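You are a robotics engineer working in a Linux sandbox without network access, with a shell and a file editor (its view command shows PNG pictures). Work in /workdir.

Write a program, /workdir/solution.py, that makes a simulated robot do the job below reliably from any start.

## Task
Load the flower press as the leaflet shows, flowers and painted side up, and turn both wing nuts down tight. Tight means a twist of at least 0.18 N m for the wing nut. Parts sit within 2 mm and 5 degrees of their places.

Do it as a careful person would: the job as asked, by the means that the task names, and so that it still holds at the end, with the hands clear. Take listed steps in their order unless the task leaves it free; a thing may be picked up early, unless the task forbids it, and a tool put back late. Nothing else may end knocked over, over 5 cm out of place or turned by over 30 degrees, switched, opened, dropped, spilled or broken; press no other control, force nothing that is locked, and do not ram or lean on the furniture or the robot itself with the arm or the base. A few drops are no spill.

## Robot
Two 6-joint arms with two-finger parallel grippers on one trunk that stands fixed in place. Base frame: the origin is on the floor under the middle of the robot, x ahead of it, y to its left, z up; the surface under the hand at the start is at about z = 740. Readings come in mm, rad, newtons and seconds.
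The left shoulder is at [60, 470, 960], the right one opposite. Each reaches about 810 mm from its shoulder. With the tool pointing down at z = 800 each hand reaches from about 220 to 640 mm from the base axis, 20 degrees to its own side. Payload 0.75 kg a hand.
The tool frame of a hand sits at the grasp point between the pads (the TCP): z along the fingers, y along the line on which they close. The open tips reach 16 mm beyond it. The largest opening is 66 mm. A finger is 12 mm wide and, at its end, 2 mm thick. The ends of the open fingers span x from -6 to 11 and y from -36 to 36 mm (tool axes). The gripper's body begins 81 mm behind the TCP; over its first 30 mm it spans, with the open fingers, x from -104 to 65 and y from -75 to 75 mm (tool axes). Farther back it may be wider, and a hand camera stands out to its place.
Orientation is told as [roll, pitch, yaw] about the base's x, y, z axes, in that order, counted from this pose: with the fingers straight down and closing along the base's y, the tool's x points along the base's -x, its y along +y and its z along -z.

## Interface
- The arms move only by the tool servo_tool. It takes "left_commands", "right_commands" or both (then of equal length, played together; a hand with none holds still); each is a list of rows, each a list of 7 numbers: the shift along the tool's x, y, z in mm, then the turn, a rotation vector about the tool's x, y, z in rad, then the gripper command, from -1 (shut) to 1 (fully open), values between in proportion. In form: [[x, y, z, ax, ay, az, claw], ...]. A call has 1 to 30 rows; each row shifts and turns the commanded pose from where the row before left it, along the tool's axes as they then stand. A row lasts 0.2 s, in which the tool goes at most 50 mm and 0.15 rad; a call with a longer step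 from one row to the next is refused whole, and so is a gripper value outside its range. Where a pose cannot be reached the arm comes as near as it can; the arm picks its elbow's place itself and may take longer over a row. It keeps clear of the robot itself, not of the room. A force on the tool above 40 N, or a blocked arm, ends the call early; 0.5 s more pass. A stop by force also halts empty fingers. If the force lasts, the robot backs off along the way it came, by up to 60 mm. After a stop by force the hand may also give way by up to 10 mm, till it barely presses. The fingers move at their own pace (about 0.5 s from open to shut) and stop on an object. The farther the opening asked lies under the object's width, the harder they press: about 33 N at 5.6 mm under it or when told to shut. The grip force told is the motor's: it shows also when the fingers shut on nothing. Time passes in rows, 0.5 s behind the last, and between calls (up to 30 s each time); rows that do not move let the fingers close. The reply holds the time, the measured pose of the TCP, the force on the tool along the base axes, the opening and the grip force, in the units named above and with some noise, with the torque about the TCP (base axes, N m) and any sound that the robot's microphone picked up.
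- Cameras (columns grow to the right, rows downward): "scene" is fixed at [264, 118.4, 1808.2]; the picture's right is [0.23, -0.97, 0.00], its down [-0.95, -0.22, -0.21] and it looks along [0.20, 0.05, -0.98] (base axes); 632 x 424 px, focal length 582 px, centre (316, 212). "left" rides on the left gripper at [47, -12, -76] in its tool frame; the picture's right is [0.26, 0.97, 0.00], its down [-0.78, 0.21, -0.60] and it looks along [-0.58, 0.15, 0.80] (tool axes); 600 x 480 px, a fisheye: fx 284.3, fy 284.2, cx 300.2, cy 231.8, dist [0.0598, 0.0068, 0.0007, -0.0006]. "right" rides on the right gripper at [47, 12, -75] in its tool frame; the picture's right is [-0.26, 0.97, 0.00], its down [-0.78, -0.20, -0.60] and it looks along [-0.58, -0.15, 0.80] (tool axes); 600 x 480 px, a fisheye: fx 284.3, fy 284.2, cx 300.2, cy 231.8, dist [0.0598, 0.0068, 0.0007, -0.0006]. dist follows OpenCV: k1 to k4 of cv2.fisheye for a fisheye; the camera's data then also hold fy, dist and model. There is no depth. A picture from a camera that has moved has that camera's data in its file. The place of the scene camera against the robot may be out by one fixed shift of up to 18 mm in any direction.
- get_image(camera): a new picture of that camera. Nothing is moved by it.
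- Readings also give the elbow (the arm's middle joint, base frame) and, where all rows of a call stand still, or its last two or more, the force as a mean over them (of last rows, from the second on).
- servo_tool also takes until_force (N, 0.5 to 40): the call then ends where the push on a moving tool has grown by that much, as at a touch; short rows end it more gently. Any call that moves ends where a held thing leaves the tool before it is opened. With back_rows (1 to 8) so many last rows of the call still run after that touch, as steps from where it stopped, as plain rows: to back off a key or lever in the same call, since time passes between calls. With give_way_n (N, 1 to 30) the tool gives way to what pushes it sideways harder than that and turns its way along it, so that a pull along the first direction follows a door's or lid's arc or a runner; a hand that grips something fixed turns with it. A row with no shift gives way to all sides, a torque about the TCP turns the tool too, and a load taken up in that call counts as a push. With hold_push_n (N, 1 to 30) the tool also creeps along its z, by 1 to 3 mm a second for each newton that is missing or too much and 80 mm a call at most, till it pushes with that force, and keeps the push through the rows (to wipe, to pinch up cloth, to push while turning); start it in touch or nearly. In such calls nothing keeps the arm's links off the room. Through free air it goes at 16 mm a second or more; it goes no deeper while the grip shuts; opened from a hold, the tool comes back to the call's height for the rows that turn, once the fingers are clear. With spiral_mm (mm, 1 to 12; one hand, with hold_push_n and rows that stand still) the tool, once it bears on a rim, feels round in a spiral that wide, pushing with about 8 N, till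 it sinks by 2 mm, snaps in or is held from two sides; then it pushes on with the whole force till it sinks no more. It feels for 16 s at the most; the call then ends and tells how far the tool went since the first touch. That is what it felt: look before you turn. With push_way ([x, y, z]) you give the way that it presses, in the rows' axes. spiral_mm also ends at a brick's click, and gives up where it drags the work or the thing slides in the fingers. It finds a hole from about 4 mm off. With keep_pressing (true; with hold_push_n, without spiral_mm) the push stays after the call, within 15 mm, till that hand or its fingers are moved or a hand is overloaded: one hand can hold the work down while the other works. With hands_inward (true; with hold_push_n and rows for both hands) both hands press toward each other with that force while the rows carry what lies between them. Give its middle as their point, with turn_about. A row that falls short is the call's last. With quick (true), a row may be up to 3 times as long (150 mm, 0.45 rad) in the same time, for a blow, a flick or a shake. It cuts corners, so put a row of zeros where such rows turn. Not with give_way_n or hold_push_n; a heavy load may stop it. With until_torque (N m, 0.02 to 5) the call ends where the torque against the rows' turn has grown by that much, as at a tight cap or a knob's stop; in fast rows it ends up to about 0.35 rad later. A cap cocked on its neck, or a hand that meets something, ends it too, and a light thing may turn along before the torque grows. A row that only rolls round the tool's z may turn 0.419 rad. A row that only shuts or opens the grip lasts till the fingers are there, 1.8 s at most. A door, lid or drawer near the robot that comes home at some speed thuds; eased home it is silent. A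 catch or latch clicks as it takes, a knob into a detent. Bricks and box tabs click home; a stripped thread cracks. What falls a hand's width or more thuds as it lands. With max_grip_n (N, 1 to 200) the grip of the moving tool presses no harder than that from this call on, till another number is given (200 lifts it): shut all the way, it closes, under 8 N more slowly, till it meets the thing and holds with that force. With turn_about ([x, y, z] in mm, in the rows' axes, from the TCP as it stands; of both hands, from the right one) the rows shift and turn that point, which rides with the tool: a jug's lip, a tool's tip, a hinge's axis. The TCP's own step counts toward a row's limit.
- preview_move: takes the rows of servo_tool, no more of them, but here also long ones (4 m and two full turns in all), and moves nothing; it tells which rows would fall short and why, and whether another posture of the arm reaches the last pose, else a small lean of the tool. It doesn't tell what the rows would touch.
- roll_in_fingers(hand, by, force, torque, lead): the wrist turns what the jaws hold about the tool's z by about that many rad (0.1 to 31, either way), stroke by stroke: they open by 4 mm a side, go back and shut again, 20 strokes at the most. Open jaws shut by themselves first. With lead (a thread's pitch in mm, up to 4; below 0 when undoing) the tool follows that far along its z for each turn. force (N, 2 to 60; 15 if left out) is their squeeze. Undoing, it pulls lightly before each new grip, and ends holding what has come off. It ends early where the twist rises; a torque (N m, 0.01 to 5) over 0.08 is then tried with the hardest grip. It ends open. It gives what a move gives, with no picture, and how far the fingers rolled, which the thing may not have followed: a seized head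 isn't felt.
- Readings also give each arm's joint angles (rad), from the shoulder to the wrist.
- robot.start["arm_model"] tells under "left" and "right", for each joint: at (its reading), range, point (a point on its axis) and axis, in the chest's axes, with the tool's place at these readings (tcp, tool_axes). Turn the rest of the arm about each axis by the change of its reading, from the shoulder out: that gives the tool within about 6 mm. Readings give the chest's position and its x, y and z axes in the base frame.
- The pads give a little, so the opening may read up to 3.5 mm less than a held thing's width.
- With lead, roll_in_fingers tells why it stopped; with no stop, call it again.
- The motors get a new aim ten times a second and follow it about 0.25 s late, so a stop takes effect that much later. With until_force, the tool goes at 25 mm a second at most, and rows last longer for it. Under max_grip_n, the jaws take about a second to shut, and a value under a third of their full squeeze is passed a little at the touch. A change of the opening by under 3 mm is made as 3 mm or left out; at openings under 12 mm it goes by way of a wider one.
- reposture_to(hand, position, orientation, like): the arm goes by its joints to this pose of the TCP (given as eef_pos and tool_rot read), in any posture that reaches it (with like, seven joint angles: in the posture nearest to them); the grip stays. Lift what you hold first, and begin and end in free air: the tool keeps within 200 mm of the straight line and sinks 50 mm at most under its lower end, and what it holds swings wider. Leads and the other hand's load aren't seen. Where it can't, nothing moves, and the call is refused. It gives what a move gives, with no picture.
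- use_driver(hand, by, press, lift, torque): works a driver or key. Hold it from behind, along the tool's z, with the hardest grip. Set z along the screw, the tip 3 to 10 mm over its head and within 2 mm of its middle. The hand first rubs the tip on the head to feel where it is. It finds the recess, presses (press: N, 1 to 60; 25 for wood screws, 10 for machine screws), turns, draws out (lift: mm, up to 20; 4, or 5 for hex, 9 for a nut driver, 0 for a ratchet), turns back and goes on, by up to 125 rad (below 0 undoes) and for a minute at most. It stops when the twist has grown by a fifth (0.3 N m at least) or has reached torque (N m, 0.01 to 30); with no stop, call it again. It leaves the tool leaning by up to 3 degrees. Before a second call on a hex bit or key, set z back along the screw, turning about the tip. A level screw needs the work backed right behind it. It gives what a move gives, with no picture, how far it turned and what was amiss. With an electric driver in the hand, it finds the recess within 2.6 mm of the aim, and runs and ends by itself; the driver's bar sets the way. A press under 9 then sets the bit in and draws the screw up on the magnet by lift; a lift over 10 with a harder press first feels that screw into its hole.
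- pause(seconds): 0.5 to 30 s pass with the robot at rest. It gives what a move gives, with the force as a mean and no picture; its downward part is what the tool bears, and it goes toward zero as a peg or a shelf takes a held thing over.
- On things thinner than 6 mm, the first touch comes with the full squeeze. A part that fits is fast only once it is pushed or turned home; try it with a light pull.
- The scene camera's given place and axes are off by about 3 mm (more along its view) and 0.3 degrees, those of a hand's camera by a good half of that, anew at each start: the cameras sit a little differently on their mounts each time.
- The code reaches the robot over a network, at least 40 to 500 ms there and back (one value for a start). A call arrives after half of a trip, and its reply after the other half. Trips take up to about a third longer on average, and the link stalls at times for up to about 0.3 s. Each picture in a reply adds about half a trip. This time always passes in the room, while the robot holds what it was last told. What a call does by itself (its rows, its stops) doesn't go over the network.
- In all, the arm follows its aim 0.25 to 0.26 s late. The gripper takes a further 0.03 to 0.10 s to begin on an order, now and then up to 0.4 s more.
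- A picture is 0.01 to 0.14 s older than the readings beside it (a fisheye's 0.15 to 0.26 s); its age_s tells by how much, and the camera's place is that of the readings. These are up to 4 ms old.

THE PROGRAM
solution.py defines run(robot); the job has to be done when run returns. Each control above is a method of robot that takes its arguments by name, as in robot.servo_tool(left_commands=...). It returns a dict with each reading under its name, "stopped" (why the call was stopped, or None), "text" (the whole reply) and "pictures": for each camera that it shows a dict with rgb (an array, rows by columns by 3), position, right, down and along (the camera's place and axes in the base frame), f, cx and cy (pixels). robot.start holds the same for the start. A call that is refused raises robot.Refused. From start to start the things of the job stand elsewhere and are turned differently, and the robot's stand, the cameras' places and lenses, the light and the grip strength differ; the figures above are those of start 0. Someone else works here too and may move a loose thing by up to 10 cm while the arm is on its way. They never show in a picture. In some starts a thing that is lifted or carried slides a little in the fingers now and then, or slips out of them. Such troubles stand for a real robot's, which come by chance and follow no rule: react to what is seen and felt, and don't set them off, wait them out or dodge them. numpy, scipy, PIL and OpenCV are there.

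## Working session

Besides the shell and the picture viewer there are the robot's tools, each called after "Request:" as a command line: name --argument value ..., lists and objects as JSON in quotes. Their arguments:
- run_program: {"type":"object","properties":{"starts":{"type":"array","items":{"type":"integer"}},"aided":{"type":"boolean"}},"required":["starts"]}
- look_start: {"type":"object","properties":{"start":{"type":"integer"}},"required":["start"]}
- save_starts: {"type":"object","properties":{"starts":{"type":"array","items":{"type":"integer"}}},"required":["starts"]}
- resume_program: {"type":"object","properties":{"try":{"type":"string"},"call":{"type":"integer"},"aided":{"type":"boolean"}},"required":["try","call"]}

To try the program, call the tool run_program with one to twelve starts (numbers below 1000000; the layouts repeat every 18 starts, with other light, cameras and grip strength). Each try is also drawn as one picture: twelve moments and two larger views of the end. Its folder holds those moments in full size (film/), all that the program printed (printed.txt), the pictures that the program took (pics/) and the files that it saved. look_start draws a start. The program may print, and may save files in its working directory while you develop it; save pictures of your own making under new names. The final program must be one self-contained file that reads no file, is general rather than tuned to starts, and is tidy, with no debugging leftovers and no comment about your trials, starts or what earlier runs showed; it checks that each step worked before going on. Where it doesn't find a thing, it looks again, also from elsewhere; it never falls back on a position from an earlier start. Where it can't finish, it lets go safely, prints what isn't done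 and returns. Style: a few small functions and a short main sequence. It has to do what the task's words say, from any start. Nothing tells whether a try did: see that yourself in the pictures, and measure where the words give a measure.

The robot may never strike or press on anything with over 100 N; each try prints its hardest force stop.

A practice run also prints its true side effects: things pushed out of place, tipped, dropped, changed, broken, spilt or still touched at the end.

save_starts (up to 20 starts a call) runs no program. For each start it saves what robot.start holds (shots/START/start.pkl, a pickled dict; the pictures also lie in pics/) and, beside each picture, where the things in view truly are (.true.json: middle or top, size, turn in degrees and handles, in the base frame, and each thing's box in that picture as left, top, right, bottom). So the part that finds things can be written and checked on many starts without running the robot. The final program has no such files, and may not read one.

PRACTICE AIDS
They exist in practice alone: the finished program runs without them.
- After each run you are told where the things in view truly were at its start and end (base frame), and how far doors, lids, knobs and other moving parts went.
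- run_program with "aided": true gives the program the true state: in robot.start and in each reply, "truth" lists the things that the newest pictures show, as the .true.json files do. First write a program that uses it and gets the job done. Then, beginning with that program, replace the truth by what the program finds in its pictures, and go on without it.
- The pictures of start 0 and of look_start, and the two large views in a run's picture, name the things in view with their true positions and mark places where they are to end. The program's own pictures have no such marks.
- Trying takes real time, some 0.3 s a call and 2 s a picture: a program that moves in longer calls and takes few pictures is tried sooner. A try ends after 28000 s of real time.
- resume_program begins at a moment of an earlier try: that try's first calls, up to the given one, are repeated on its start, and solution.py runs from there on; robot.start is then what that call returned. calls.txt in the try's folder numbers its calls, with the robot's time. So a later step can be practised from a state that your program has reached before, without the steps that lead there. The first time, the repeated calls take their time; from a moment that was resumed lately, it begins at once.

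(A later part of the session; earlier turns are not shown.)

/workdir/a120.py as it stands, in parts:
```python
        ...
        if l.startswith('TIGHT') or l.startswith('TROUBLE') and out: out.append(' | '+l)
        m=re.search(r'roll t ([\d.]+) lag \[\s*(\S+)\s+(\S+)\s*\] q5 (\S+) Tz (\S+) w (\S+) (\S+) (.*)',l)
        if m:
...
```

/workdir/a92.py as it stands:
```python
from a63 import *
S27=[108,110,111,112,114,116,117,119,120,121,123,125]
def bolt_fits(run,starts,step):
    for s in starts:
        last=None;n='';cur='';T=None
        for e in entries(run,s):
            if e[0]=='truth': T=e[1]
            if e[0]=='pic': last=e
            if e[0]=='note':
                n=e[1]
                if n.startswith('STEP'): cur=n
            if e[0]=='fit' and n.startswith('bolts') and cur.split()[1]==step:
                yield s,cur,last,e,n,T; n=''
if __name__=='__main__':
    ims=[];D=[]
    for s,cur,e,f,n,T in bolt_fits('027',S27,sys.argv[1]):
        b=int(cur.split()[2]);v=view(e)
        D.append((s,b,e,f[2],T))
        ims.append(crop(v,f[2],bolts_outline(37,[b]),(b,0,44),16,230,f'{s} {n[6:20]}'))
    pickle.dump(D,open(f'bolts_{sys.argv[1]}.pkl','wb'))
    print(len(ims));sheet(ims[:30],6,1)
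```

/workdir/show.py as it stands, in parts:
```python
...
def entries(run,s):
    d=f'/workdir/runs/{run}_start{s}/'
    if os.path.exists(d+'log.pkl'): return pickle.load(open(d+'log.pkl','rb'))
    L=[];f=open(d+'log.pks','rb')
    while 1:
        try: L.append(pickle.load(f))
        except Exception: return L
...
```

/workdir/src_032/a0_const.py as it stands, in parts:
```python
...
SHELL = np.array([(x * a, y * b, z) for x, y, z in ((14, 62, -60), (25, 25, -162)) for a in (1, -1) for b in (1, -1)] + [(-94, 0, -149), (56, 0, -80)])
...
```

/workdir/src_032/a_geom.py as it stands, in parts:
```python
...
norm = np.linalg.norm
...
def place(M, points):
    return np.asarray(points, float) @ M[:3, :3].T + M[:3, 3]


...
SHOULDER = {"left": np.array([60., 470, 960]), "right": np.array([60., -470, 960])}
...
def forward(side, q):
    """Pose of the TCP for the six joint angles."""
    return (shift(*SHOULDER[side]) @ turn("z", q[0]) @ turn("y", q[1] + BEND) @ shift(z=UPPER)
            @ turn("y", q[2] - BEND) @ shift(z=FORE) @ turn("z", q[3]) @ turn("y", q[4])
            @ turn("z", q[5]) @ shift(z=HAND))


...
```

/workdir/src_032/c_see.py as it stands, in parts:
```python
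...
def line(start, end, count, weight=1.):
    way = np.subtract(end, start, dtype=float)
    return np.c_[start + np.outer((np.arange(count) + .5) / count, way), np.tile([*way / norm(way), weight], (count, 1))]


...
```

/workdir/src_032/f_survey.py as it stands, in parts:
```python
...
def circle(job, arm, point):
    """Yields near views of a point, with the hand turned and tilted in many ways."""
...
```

```bash
cd /workdir && cat > a131.py <<'EOF'
from a92 import *
import glob
ok=[];bad=[]
for run in ('030','032'):
  for d in sorted(glob.glob(f'runs/{run}_start*')):
    s=int(d.split('start')[1]);pend=None
    for e in entries(run,s):
        if e[0]=='note' and 'out of reach' in e[1]: pend=e[1]
        elif e[0]=='move':
            side=e[1]
            for q,L in ((e[3],bad if pend else ok),)+(((e[4],ok),) if pend else ()):
                M=forward(side,q);P=place(M,SHELL)
                L.append((norm((P-SHOULDER[side])[:,:2],axis=1).min(),q[2],s,pend is not None,P[norm((P-SHOULDER[side])[:,:2],axis=1).argmin()][2]))
            pend=None
ok=np.array(ok);bad=np.array(bad)
print(ok[np.argsort(ok[:,0])][:40].round(2));print(bad.round(2))
EOF
python a131.py
```

```text
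[[ 103.65    2.77  159.      0.    931.71]
 [ 104.51    2.77  159.      1.    933.06]
 [ 104.61    2.77  159.      1.    933.16]
 [ 111.34    2.71  159.      0.    944.55]
 [ 111.53    2.73  159.      1.    931.03]
 [ 111.8     2.73  159.      1.    930.75]
 [ 111.84    2.71  159.      0.    944.74]
 [ 111.94    2.71  159.      0.    944.61]
 [ 112.98    2.7   159.      0.    944.95]
 [ 113.05    2.71  159.      0.    944.54]
 [ 113.14    2.7   159.      0.    945.38]
 [ 113.3     2.7   159.      0.    944.68]
 [ 113.45    2.71  159.      0.    943.99]
 [ 113.78    2.72  159.      1.    928.44]
 [ 113.8     2.73  159.      1.    926.36]
 [ 114.05    2.7   159.      0.    945.95]
 [ 114.2     2.72  159.      1.    928.64]
 [ 114.21    2.72  159.      1.    926.81]
 [ 114.44    2.7   159.      0.    946.02]
 [ 114.48    2.72  159.      1.    928.88]
 [ 114.64    2.72  159.      1.    928.17]
 [ 114.68    2.72  159.      1.    929.08]
 [ 114.85    2.72  159.      1.    928.58]
 [ 136.96    2.59  133.      0.    961.08]
 [ 138.25    2.61  133.      0.    950.29]
 [ 138.25    2.66  133.      0.    920.3 ]
 [ 174.31    2.13  140.      0.   1097.74]
 [ 174.68    2.13  150.      0.   1098.82]
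 [ 174.68    2.13  150.      0.   1098.82]
 [ 175.95    2.12  150.      0.   1101.04]
 [ 175.95    2.12  150.      0.   1101.04]
 [ 176.39    2.13  133.      0.   1100.71]
 [ 176.39    2.13  133.      0.   1100.71]
 [ 176.39    2.13  133.      0.   1100.71]
 [ 176.39    2.13  133.      0.   1100.71]
 [ 177.21    2.13  133.      0.   1099.9 ]
 [ 177.21    2.13  133.      0.   1099.9 ]
 [ 177.21    2.13  133.      0.   1099.9 ]
 [ 177.21    2.13  133.      0.   1099.9 ]
 [ 177.66    2.13  135.      0.   1098.09]]
[[407.     1.59 133.     1.   919.51]
 [402.65   1.61 133.     1.   919.52]
 [304.97   1.93 143.     1.   853.45]
 [114.46   2.74 159.     1.   900.62]
 [129.17   2.7  159.     1.   865.7 ]
 [113.38   2.75 159.     1.   900.34]
 [128.64   2.71 159.     1.   865.33]
 [105.62   2.81 159.     1.   884.84]
 [120.95   2.76 159.     1.   851.44]
 [113.52   2.75 159.     1.   900.17]
 [129.11   2.7  159.     1.   865.58]
 [114.58   2.74 159.     1.   901.16]
 [129.31   2.7  159.     1.   866.06]
 [114.6    2.74 159.     1.   900.1 ]
 [128.27   2.71 159.     1.   864.98]
 [307.24   1.91 161.     1.   853.53]]
```

```bash
cd /workdir
cat a127.py; python a127.py 2>&1 | cut -c1-240 | head -70; cat a121.py
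```

```text
from a92 import *
import glob
for run in ('030','032'):
  for d in sorted(glob.glob(f'runs/{run}_start*')):
    s=int(d.split('start')[1])
    cur=None;seq={-70:[],70:[]};rolls={-70:0,70:0};W={-70:[],70:[]}
    for e in entries(run,s):
        if e[0]=='note' and e[1].startswith('STEP'):
            w=e[1].split(); cur=int(w[2]) if w[1]=='tighten' else None
        if e[0]=='note' and cur and ' roll ' in e[1]: rolls[cur]+=1
        if e[0]=='truth' and cur and e[1]:
            b=[t for t in e[1] if 'base' in t['name']]
            N=sorted([t for t in e[1] if 'wing' in t['name'] and t['centre'][2]>790],key=lambda t:t['centre'][1])
            Ws=sorted([t for t in e[1] if t['name']=='washer' and t['centre'][2]>785],key=lambda t:t['centre'][1])
            if b and len(N)==2:
                for i,(k,t) in enumerate(zip((-70,70),N)):
                    y=(t['yaw']-b[0]['yaw'])%360
                    w=(Ws[i]['yaw']-b[0]['yaw'])%360 if len(Ws)==2 else np.nan
                    if not seq[k] or abs(seq[k][-1][0]-y)>1.5: seq[k].append((y,t['centre'][2],w))
    for k in seq:
        if len(seq[k])<8: continue
        y,z,w=np.array(seq[k]).T;turns=np.r_[0,np.cumsum((-np.diff(y)+10)%360-10)]/360
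        lo,hi=(z-.5+turns).max(),(z+.5+turns).min()
        print(run,s,f'{k:3d}','PLATEAU' if rolls[k]>45 else 'hard   ','turns %.2f'%turns[-1],'z0 %.2f..%.2f'%(lo,hi),'end %.2f..%.2f'%(lo-turns[-1],hi-turns[-1]),'yaw end',y[-1]%360,'washer turned',((-np.diff(w)+30)%360-30).round()[-7:])
030 126 -70 PLATEAU turns 5.71 z0 806.60..807.09 end 800.89..801.38 yaw end 210.0 washer turned [ 0.  0.  0.  0. -1.  4. -1.]
030 126  70 hard    turns 6.20 z0 806.70..807.08 end 800.50..800.88 yaw end 265.0 washer turned [0. 0. 0. 0. 1. 2. 0.]
030 127 -70 PLATEAU turns 5.71 z0 806.59..807.08 end 800.88..801.37 yaw end 28.0 washer turned [0. 0. 0. 0. 7. 3. 0.]
030 127  70 hard    turns 6.17 z0 806.67..807.08 end 800.50..800.90 yaw end 93.0 washer turned [ 0.  1. -1.  0.  2.  2. -1.]
030 129 -70 PLATEAU turns 5.63 z0 806.58..807.08 end 800.95..801.45 yaw end 52.0 washer turned [0. 0. 0. 1. 9. 0. 0.]
030 129  70 hard    turns 6.28 z0 806.60..806.77 end 800.32..800.50 yaw end 238.0 washer turned [-1.  0.  0.  0.  1.  1. -1.]
030 131 -70 hard    turns 5.71 z0 806.59..807.07 end 800.88..801.36 yaw end 207.0 washer turned [0. 0. 0. 0. 0. 1. 0.]
030 131  70 PLATEAU turns 5.65 z0 806.58..807.07 end 800.94..801.42 yaw end 106.0 washer turned [0. 0. 0. 0. 0. 7. 1.]
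030 136 -70 PLATEAU turns 5.68 z0 806.59..807.08 end 800.91..801.40 yaw end 32.0 washer turned [1. 0. 0. 8. 1. 1. 1.]
030 136  70 hard    turns 6.08 z0 806.58..806.94 end 800.50..800.86 yaw end 75.0 washer turned [0. 0. 1. 0. 1. 1. 2.]
030 139 -70 PLATEAU turns 5.66 z0 806.59..807.08 end 800.94..801.42 yaw end 46.0 washer turned [ 0.  0.  0.  0. 10.  1. -1.]
030 139  70 hard    turns 6.08 z0 806.58..806.92 end 800.50..800.85 yaw end 261.0 washer turned [0. 0. 0. 0. 1. 3. 1.]
030 140 -70 hard    turns 6.03 z0 806.53..806.73 end 800.50..800.70 yaw end 320.0 washer turned [ 0.  0.  0. -1.  1.  3.  2.]
030 140  70 hard    turns 6.20 z0 806.70..807.08 end 800.50..800.88 yaw end 268.0 washer turned [ 0.  1. -1. -1.  2.  0.  1.]
030 142 -70 PLATEAU turns 5.70 z0 806.58..807.07 end 800.88..801.37 yaw end 208.0 washer turned [ 0. -1.  0.  0.  1.  4. -1.]
030 142  70 hard    turns 6.38 z0 806.88..806.94 end 800.50..800.56 yaw end 333.0 washer turned [0. 0. 0. 0. 1. 2. 0.]
030 143 -70 PLATEAU turns 6.29 z0 806.79..807.19 end 800.51..800.90 yaw end 44.0 washer turned [0. 0. 0. 6. 4. 2. 0.]
032 146 -70 PLATEAU turns 5.71 z0 807.19..807.09 end 801.49..801.38 yaw end 26.0 washer turned [ 0.  0.  0.  6.  0.  0. -1.]
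032 146  70 PLATEAU turns 5.70 z0 806.95..806.95 end 801.25..801.25 yaw end 34.0 washer turned [0. 0. 0. 0. 1. 0. 0.]
032 148 -70 PLATEAU turns 5.70 z0 806.59..807.08 end 800.89..801.38 yaw end 210.0 washer turned [ 0.  0.  0. 11.  1. -3.  1.]
032 148  70 PLATEAU turns 5.72 z0 807.09..807.05 end 801.36..801.33 yaw end 77.0 washer turned [0. 0. 2. 1. 0. 0. 4.]
032 150 -70 hard    turns 6.06 z0 806.60..807.08 end 800.54..801.02 yaw end 265.0 washer turned [0. 0. 0. 0. 0. 2. 2.]
032 150  70 hard    turns 6.16 z0 806.66..806.94 end 800.50..800.78 yaw end 234.0 washer turned [ 0.  0.  0.  0.  1.  0. -1.]
032 151 -70 hard    turns 6.35 z0 806.60..806.85 end 800.24..800.50 yaw end 333.0 washer turned [0. 0. 0. 0. 1. 4. 2.]
032 151  70 hard    turns 6.44 z0 806.50..806.94 end 800.06..800.49 yaw end 310.0 washer turned [0. 0. 0. 1. 0. 0. 0.]
032 152 -70 PLATEAU turns 5.71 z0 806.61..807.09 end 800.90..801.38 yaw end 25.0 washer turned [ 0. 13.  0.  2. -4.  1. -1.]
032 152  70 hard    turns 6.17 z0 806.67..807.07 end 800.50..800.90 yaw end 101.0 washer turned [0. 0. 0. 1. 1. 1. 1.]
032 153 -70 hard    turns 6.09 z0 806.59..807.08 end 800.50..800.98 yaw end 63.0 washer turned [ 0.  0.  2.  1. -1.  0.  0.]
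032 153  70 PLATEAU turns 5.74 z0 806.59..807.08 end 800.85..801.34 yaw end 259.0 washer turned [ 0.  0.  0.  6. -1.  1.  1.]
032 155 -70 hard    turns 6.38 z0 806.59..806.88 end 800.21..800.50 yaw end 142.0 washer turned [0. 0. 0. 0. 2. 2. 2.]
032 155  70 hard    turns 6.48 z0 806.98..806.96 end 800.50..800.48 yaw end 295.0 washer turned [ 0.  0.  0. -1.  1.  1.  1.]
032 156 -70 PLATEAU turns 5.65 z0 806.60..807.09 end 800.94..801.44 yaw end 227.0 washer turned [ 1. -1.  0.  0. -1.  0.  0.]
032 156  70 PLATEAU turns 5.72 z0 806.50..806.93 end 800.78..801.21 yaw end 29.0 washer turned [0. 0. 0. 0. 1. 1. 0.]
032 158 -70 hard    turns 6.29 z0 806.50..806.72 end 800.21..800.43 yaw end 221.0 washer turned [1. 0. 2. 2. 1. 2. 0.]
032 158  70 hard    turns 6.45 z0 806.59..806.95 end 800.14..800.50 yaw end 352.0 washer turned [0. 0. 0. 0. 1. 3. 1.]
032 159 -70 hard    turns 5.71 z0 806.70..806.71 end 800.99..801.01 yaw end 73.0 washer turned [0. 0. 0. 0. 0. 0. 3.]
032 159  70 hard    turns 6.18 z0 806.68..807.08 end 800.50..800.90 yaw end 270.0 washer turned [-1.  0.  0.  0.  2.  0.  1.]
032 161 -70 hard    turns 6.17 z0 806.67..806.70 end 800.50..800.53 yaw end 83.0 washer turned [0. 0. 0. 0. 0. 2. 2.]
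032 161  70 hard    turns 6.01 z0 806.60..807.08 end 800.58..801.06 yaw end 328.0 washer turned [-1. -1.  0.  0.  0.  1.  1.]
from a92 import *
import sys
s,c0,c1=map(int,sys.argv[2:5])
for e in entries(sys.argv[1],s):
    if e[0]=='truth' and e[1] and c0<=e[2]<=c1:
        print(e[2],[(t['name'][:9],t['centre'],t['yaw']) for t in e[1] if any(k in t['name'] for k in('base','wing','board'))])
```

```bash
cd /workdir && cat > a132.py <<'EOF'
from a92 import *
import sys
run=sys.argv[1]
for s in map(int,sys.argv[2:]):
    cur=None;last=None;print('==',s)
    for e in entries(run,s):
        if e[0]=='note' and e[1].startswith('STEP'):
            w=e[1].split(); cur=w[1] if w[1] in('tighten','start_nut') else None
            if cur: print(e[1])
        if e[0]=='truth' and cur and e[1]:
            T=[t for t in e[1] if t['centre'][2]>745 and abs(t['centre'][0]-275)<40 and abs(t['centre'][1])<100]
            T.sort(key=lambda t:(t['foot_top_z'][0] if not any(k in t['name'] for k in('wing','washer')) else 900+t['centre'][1]//200*100+t['foot_top_z'][0]))
            row=' '.join(f"{t['name'].split()[-1][:2]}{t['foot_top_z'][0]%100:.0f}-{t['foot_top_z'][1]%100:.0f}" for t in T)
            if row!=last: print(e[2],row)
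            last=row
    print(T[-1])
EOF
python a132.py 032 146 155 | cut -c1-250
```

```text
== 146
STEP start_nut -70 t 1434.3 call 666
672 ba40-2 pa54-58 bl58-61 pa61-65 bl65-68 pa67-71 bl71-74 pa74-78 bo78-90 wa90-92 wa90-92
681 ba40-2 pa54-58 bl58-61 pa61-65 bl65-68 pa67-71 bl71-74 pa74-78 bo78-90 wa90-92 nu47-65 wa90-92
684 ba40-2 pa54-58 bl58-61 pa61-65 bl65-68 pa67-71 bl71-74 pa74-78 bo78-90 wa90-92 nu13-31 wa90-92
688 ba40-2 pa54-58 bl58-61 pa61-65 bl65-68 pa67-71 bl71-74 pa74-78 bo78-90 wa90-92 nu99-16 wa90-92
694 ba40-2 pa54-58 bl58-61 pa61-65 bl65-68 pa67-71 bl71-74 pa74-78 bo78-90 wa90-92 nu98-15 wa90-92
STEP start_nut 70 t 1502.7 call 696
711 ba40-2 pa54-58 bl58-61 pa61-65 bl65-68 pa67-71 bl71-74 pa74-78 bo78-90 wa90-92 nu98-15 wa90-92 nu45-63
714 ba40-2 pa54-58 bl58-61 pa61-65 bl65-68 pa67-71 bl71-74 pa74-78 bo78-90 wa90-92 nu98-15 wa90-92 nu12-30
720 ba40-2 pa54-58 bl58-61 pa61-65 bl65-68 pa67-71 bl71-74 pa74-78 bo78-90 wa90-92 nu98-15 wa90-92 nu99-16
726 ba40-2 pa54-58 bl58-61 pa61-65 bl65-68 pa67-71 bl71-74 pa74-78 bo78-90 wa90-92 nu98-15 wa90-92 nu98-15
STEP tighten -70 t 1579.0 call 729
743 ba40-2 pa54-58 bl58-61 pa61-65 bl65-68 pa67-72 bl71-74 pa74-78 bo78-91 wa91-93 nu98-15 wa90-93 nu98-15
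744 ba40-2 pa54-58 bl58-61 pa61-65 bl65-68 pa67-72 bl71-74 pa74-78 bo78-91 wa91-93 nu98-15 wa90-92 nu98-15
754 ba40-2 pa54-58 bl58-61 pa61-65 bl65-68 pa67-72 bl71-74 pa74-78 bo78-90 wa90-92 nu97-15 wa90-92 nu98-15
762 ba40-2 pa54-58 bl58-61 pa61-65 bl65-68 pa67-72 bl71-74 pa74-78 bo78-90 wa90-92 nu97-14 wa90-92 nu98-15
770 ba40-2 pa54-58 bl58-61 pa61-65 bl65-68 pa67-72 bl71-74 pa74-78 bo78-90 wa90-92 nu96-14 wa90-92 nu98-15
778 ba40-2 pa54-58 bl58-61 pa61-65 bl65-68 pa67-72 bl71-74 pa74-78 bo78-90 wa90-92 nu96-13 wa90-92 nu98-15
786 ba40-2 pa54-58 bl58-61 pa61-65 bl65-68 pa68-72 bl72-75 pa75-79 bo79-91 wa91-93 nu95-13 wa91-93 nu98-15
794 ba40-2 pa54-58 bl58-61 pa61-65 bl65-68 pa68-72 bl72-75 pa75-79 bo79-91 wa91-93 nu95-12 wa91-93 nu98-15
802 ba40-2 pa54-58 bl58-61 pa61-65 bl65-68 pa68-72 bl72-75 pa75-79 bo79-91 wa91-93 nu94-12 wa91-93 nu98-15
810 ba40-2 pa54-58 bl58-61 pa61-65 bl65-68 pa68-72 bl72-75 pa75-79 bo79-91 wa91-93 nu94-11 wa91-93 nu98-15
818 ba40-2 pa54-58 bl58-61 pa61-65 bl65-68 pa68-72 bl72-75 pa75-79 bo79-91 wa91-93 nu93-11 wa91-93 nu98-15
831 ba40-2 pa54-58 bl58-61 pa61-65 bl65-68 pa68-72 bl72-75 pa75-79 bo79-91 wa91-93 nu93-10 wa91-93 nu98-15
930 ba40-2 pa54-58 bl58-61 pa61-65 bl65-68 pa68-72 bl72-75 pa75-79 bo78-91 wa90-92 nu92-10 wa91-93 nu98-15
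971 ba40-2 pa54-58 bl58-61 pa61-65 bl65-68 pa68-72 bl72-75 pa75-79 bo78-91 wa90-93 nu92-10 wa91-93 nu98-16
994 ba40-2 pa54-58 bl58-61 pa61-65 bl65-68 pa68-72 bl72-75 pa75-79 bo79-91 wa91-93 nu93-10 wa91-93 nu98-15
STEP tighten 70 t 2068.7 call 994
1006 ba40-3 pa54-59 bl58-62 pa61-66 bl65-69 pa68-73 bl72-76 pa75-80 bo78-92 wa91-93 nu93-11 wa91-93 nu98-16
1015 ba40-3 pa54-59 bl58-62 pa61-66 bl65-69 pa68-73 bl72-76 pa75-80 bo78-92 wa91-93 nu93-10 wa91-93 nu98-16
1024 ba40-3 pa54-59 bl58-62 pa61-66 bl65-69 pa68-73 bl72-76 pa75-80 bo78-92 wa91-93 nu93-10 wa91-93 nu97-15
1040 ba40-3 pa54-59 bl58-62 pa61-66 bl65-69 pa68-72 bl72-75 pa75-79 bo78-91 wa91-93 nu92-10 wa91-93 nu96-14
1048 ba40-3 pa54-59 bl58-62 pa61-66 bl65-68 pa68-72 bl72-75 pa75-79 bo78-91 wa91-93 nu92-10 wa91-93 nu96-14
1056 ba40-3 pa54-59 bl58-62 pa61-65 bl65-68 pa68-72 bl72-75 pa75-79 bo78-91 wa91-93 nu92-10 wa91-93 nu95-13
1064 ba40-3 pa54-59 bl58-61 pa61-65 bl65-68 pa68-72 bl72-75 pa75-79 bo78-91 wa91-93 nu92-10 wa91-93 nu95-12
1072 ba40-3 pa54-59 bl58-61 pa61-65 bl65-68 pa68-72 bl72-75 pa75-79 bo78-91 wa91-93 nu92-10 wa91-93 nu94-12
1080 ba40-2 pa54-58 bl58-61 pa61-65 bl65-68 pa68-72 bl72-75 pa75-79 bo78-91 wa91-93 nu92-10 wa91-93 nu94-11
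1093 ba40-2 pa54-58 bl58-61 pa61-65 bl65-68 pa68-72 bl72-75 pa75-79 bo78-91 wa91-93 nu92-10 wa91-93 nu93-11
1134 ba40-2 pa54-58 bl58-61 pa61-65 bl65-68 pa68-72 bl72-75 pa75-79 bo78-91 wa90-93 nu92-10 wa91-93 nu93-10
1209 ba40-2 pa54-58 bl58-61 pa61-65 bl65-68 pa68-72 bl72-75 pa75-79 bo78-91 wa90-92 nu92-10 wa90-92 nu92-10
1242 ba40-2 pa54-58 bl58-61 pa61-65 bl65-68 pa68-72 bl72-75 pa75-79 bo79-91 wa91-93 nu93-10 wa91-93 nu93-10
STEP tighten -70 t 2546.0 call 1242
1256 ba40-2 pa54-58 bl58-61 pa61-65 bl65-68 pa68-72 bl71-74 pa74-78 bo78-90 wa90-92 nu92-10 wa90-92 nu92-10
1276 ba40-2 pa54-58 bl58-61 pa61-65 bl65-68 pa68-72 bl71-75 pa74-78 bo78-90 wa90-92 nu92-10 wa90-92 nu92-10
1303 ba40-2 pa54-58 bl58-61 pa61-65 bl65-68 pa68-72 bl72-75 pa75-79 bo79-91 wa91-93 nu93-10 wa91-93 nu93-10
STEP tighten 70 t 2664.2 call 1303
1329 ba40-3 pa54-59 bl58-62 pa61-66 bl65-69 pa68-73 bl72-76 pa75-80 bo78-91 wa91-93 nu93-10 wa91-93 nu93-11
1355 ba40-2 pa54-58 bl58-61 pa61-65 bl65-68 pa68-72 bl72-75 pa75-79 bo78-90 wa90-92 nu92-10 wa90-92 nu92-10
1386 ba40-2 pa54-58 bl58-61 pa61-65 bl65-68 pa68-72 bl72-75 pa75-79 bo79-91 wa91-93 nu93-10 wa91-93 nu93-10
{'name': 'wing nut', 'centre': [290.0, 72.0, 801.0], 'size': [34.0, 14.0, 18.0], 'yaw': -59.0, 'tilt': 0, 'foot_top_z': [793.0, 810.0]}
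== 155
STEP start_nut -70 t 1072.6 call 514
520 ba40-2 pa54-58 bl58-61 pa61-65 bl65-68 pa67-71 bl71-74 pa74-78 bo78-90 wa90-92 wa90-92
530 ba40-2 pa54-58 bl58-61 pa61-65 bl65-68 pa67-71 bl71-74 pa74-78 bo78-90 wa90-92 nu44-62 wa90-92
533 ba40-2 pa54-58 bl58-61 pa61-65 bl65-68 pa67-71 bl71-74 pa74-78 bo78-90 wa90-92 nu13-31 wa90-92
538 ba40-2 pa54-58 bl58-61 pa61-65 bl65-68 pa67-71 bl71-74 pa74-78 bo78-90 wa90-92 nu99-16 wa90-92
544 ba40-2 pa54-58 bl58-61 pa61-65 bl65-68 pa67-71 bl71-74 pa74-78 bo78-90 wa90-92 nu98-15 wa90-92
STEP start_nut 70 t 1142.7 call 546
563 ba40-2 pa54-58 bl58-61 pa61-65 bl65-68 pa67-71 bl71-74 pa74-78 bo78-90 wa90-92 nu98-15 wa90-92 nu50-68
566 ba40-2 pa54-58 bl58-61 pa61-65 bl65-68 pa67-71 bl71-74 pa74-78 bo78-90 wa90-92 nu98-15 wa90-92 nu15-33
570 ba40-2 pa54-58 bl58-61 pa61-65 bl65-68 pa67-71 bl71-74 pa74-78 bo78-90 wa90-92 nu98-15 wa90-92 nu99-16
576 ba40-2 pa54-58 bl58-61 pa61-65 bl65-68 pa67-71 bl71-74 pa74-78 bo78-90 wa90-92 nu98-15 wa90-92 nu98-15
STEP tighten -70 t 1208.1 call 578
592 ba40-2 pa54-58 bl58-61 pa61-65 bl65-68 pa68-72 bl71-75 pa74-79 bo78-91 wa91-93 nu98-15 wa90-92 nu98-15
602 ba40-2 pa54-58 bl58-61 pa61-65 bl65-68 pa67-72 bl71-75 pa74-79 bo78-91 wa91-93 nu97-15 wa90-92 nu98-15
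610 ba40-2 pa54-58 bl58-61 pa61-65 bl65-68 pa67-72 bl71-75 pa74-79 bo78-91 wa91-93 nu97-14 wa90-92 nu98-15
618 ba40-2 pa54-58 bl58-61 pa61-65 bl65-68 pa68-72 bl71-75 pa74-79 bo78-91 wa91-93 nu96-14 wa90-92 nu98-15
626 ba40-2 pa54-58 bl58-61 pa61-65 bl65-68 pa68-72 bl71-75 pa74-79 bo78-91 wa91-93 nu96-13 wa90-92 nu98-15
634 ba40-2 pa54-58 bl58-61 pa61-65 bl65-68 pa68-72 bl72-75 pa75-79 bo79-91 wa91-93 nu95-13 wa91-93 nu98-15
642 ba40-2 pa54-58 bl58-61 pa61-65 bl65-68 pa68-72 bl72-75 pa75-79 bo79-91 wa91-93 nu95-12 wa91-93 nu98-15
650 ba40-2 pa54-58 bl58-61 pa61-65 bl65-68 pa68-72 bl72-75 pa75-79 bo79-91 wa91-93 nu94-12 wa91-93 nu98-15
658 ba40-2 pa54-58 bl58-61 pa61-65 bl65-68 pa68-72 bl72-75 pa75-79 bo79-91 wa91-93 nu94-11 wa91-93 nu98-15
666 ba40-2 pa54-58 bl58-61 pa61-65 bl65-68 pa68-72 bl72-75 pa75-79 bo79-91 wa91-93 nu93-11 wa91-93 nu98-15
679 ba40-2 pa54-58 bl58-61 pa61-65 bl65-68 pa68-72 bl72-75 pa75-79 bo79-91 wa91-93 nu93-10 wa91-93 nu98-15
692 ba40-2 pa54-58 bl58-61 pa61-65 bl65-68 pa68-72 bl71-75 pa74-79 bo78-91 wa90-92 nu92-10 wa91-93 nu98-15
705 ba40-2 pa54-58 bl58-61 pa61-65 bl65-68 pa67-72 bl71-75 pa74-79 bo78-91 wa90-92 nu92-9 wa91-93 nu98-15
721 ba40-2 pa54-58 bl58-61 pa61-65 bl65-68 pa67-72 bl71-75 pa73-79 bo77-91 wa90-92 nu92-9 wa91-93 nu98-16
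745 ba40-2 pa54-58 bl58-61 pa61-65 bl65-68 pa68-72 bl72-75 pa75-79 bo79-91 wa90-93 nu92-10 wa91-93 nu98-15
STEP tighten 70 t 1625.2 call 745
758 ba40-3 pa54-59 bl58-61 pa61-65 bl65-68 pa67-72 bl71-75 pa73-79 bo77-91 wa90-92 nu92-10 wa91-93 nu98-16
767 ba40-2 pa54-58 bl58-61 pa61-65 bl65-68 pa67-72 bl71-75 pa73-79 bo77-91 wa90-92 nu92-9 wa91-93 nu97-15
784 ba40-2 pa54-58 bl58-61 pa61-65 bl65-68 pa67-72 bl71-75 pa73-79 bo77-91 wa89-92 nu92-9 wa91-93 nu96-14
800 ba40-2 pa54-58 bl58-61 pa61-65 bl65-68 pa67-72 bl71-75 pa73-79 bo77-91 wa89-92 nu92-9 wa91-93 nu95-13
808 ba40-2 pa54-58 bl58-61 pa61-65 bl65-68 pa67-72 bl71-75 pa73-79 bo77-91 wa90-92 nu92-9 wa91-93 nu95-13
816 ba40-2 pa54-58 bl58-61 pa61-65 bl65-68 pa67-72 bl71-75 pa73-79 bo77-91 wa90-92 nu92-9 wa91-93 nu94-12
832 ba40-2 pa54-58 bl58-61 pa61-65 bl65-68 pa67-72 bl71-75 pa73-79 bo77-91 wa89-92 nu92-9 wa91-93 nu93-11
858 ba40-2 pa54-58 bl58-61 pa61-65 bl65-68 pa67-72 bl71-75 pa73-79 bo77-91 wa90-92 nu92-9 wa90-92 nu92-10
871 ba40-2 pa54-58 bl58-61 pa61-65 bl65-68 pa67-72 bl71-74 pa74-78 bo77-90 wa90-92 nu92-9 wa90-92 nu92-10
884 ba40-2 pa54-58 bl58-61 pa61-65 bl65-68 pa67-71 bl71-74 pa74-78 bo77-90 wa90-92 nu92-9 wa89-92 nu91-9
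895 ba40-3 pa54-58 bl58-61 pa61-65 bl65-68 pa67-72 bl71-74 pa73-78 bo77-90 wa90-92 nu92-10 wa90-92 nu92-9
917 ba40-2 pa54-58 bl58-61 pa61-65 bl65-68 pa68-72 bl72-75 pa75-79 bo79-91 wa90-92 nu92-10 wa90-92 nu92-10
{'name': 'wing nut', 'centre': [271.0, 70.0, 801.0], 'size': [34.0, 14.0, 18.0], 'yaw': -155.0, 'tilt': 0, 'foot_top_z': [792.0, 810.0]}
```

```bash
cd /workdir && cat > a133.py <<'EOF'
from a92 import *
import sys,re,glob
# torque against the nut's turn since the first sighting
def curves(run,s):
    cur=None;out={-70:[],70:[]};last={-70:None,70:None};tot={-70:0,70:0};pend=[]
    for e in entries(run,s):
        if e[0]=='note' and e[1].startswith('STEP'):
            w=e[1].split(); cur=int(w[2]) if w[1]=='tighten' else None
        if e[0]=='note' and cur and ' roll ' in e[1]:
            m=re.search(r'q5 (\S+) Tz (\S+) w (\S+) (\S+)',e[1]);pend.append([float(x) for x in m.groups()])
        if e[0]=='truth' and cur and e[1]:
            b=[t for t in e[1] if 'base' in t['name']]
            N=sorted([t for t in e[1] if 'wing' in t['name'] and t['centre'][2]>790],key=lambda t:t['centre'][1])
            if b and len(N)==2:
                t=N[cur>0];y=(t['yaw']-b[0]['yaw'])%360
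                d=0 if last[cur] is None else ((last[cur]-y+10)%360-10)
                last[cur]=y;tot[cur]+=d/360
                if abs(d)>3 or pend: out[cur].append((tot[cur],d,np.array(pend)));pend=[]
    return out
if __name__=='__main__':
    W,H=400,200;ims=[]
    for run in('030','032'):
      for d in sorted(glob.glob(f'runs/{run}_start*')):
        s=int(d.split('start')[1])
        for k,L in curves(run,s).items():
            if len(L)<8: continue
            im=np.full((H,W,3),255,np.uint8)
            X=lambda t:int((t-4.6)/2*W);Y=lambda v:int(H-10-v*150)
            for t in np.arange(4.75,6.6,.25): cv2.line(im,(X(t),0),(X(t),H),(225,225,225))
            for v in(0,.18,.5,1): cv2.line(im,(0,Y(v)),(W,Y(v)),(200,200,200))
            cv2.line(im,(X(5.71),0),(X(5.71),H),(0,160,0))
            for i,(tot,dd,P) in enumerate(L):
                cv2.circle(im,(X(tot),Y(0)),3,(0,0,0),-1)
                if len(P):
                    for q,T,w,g in P: cv2.circle(im,(X(tot-(P[-1,0]-q)/6.283),Y(T)),1,((255,0,0),(0,0,255))[i%2],-1)
            cv2.putText(im,f'{run} {s} {k} {L[-1][0]:.2f}',(5,15),0,.5,(0,0,0));cv2.rectangle(im,(0,0),(W-1,H-1),(0,0,0));ims.append(im)
    while len(ims)%5: ims.append(np.full((H,W,3),255,np.uint8))
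    cv2.imwrite('out.png',np.vstack([np.hstack(ims[i:i+5]) for i in range(0,len(ims),5)]))
    print([(round(a,2),round(b)) for a,b,_ in curves('032',159)[-70]])
    print([(round(a,2),round(b)) for a,b,_ in curves('030',131)[-70]])
    print([(round(a,2),round(b)) for a,b,_ in curves('032',159)[70]])
EOF
python a133.py
```

```text
[(0.22, 81), (0.72, 181), (1.21, 176), (1.71, 180), (2.22, 183), (2.72, 179), (3.22, 179), (3.72, 181), (4.22, 179), (4.71, 179), (5.2, 176), (5.71, 182), (5.71, 0), (5.71, 0)]
[(0.59, 212), (1.08, 177), (1.58, 181), (2.08, 180), (2.58, 180), (3.09, 182), (3.58, 177), (4.08, 179), (4.58, 182), (5.07, 176), (5.57, 179), (5.71, 49)]
[(0.6, 215), (1.09, 178), (1.59, 178), (2.09, 180), (2.6, 183), (3.1, 182), (3.59, 175), (4.09, 179), (4.59, 181), (5.08, 178), (5.58, 179), (6.08, 179), (6.18, 38), (6.18, 0)]
```

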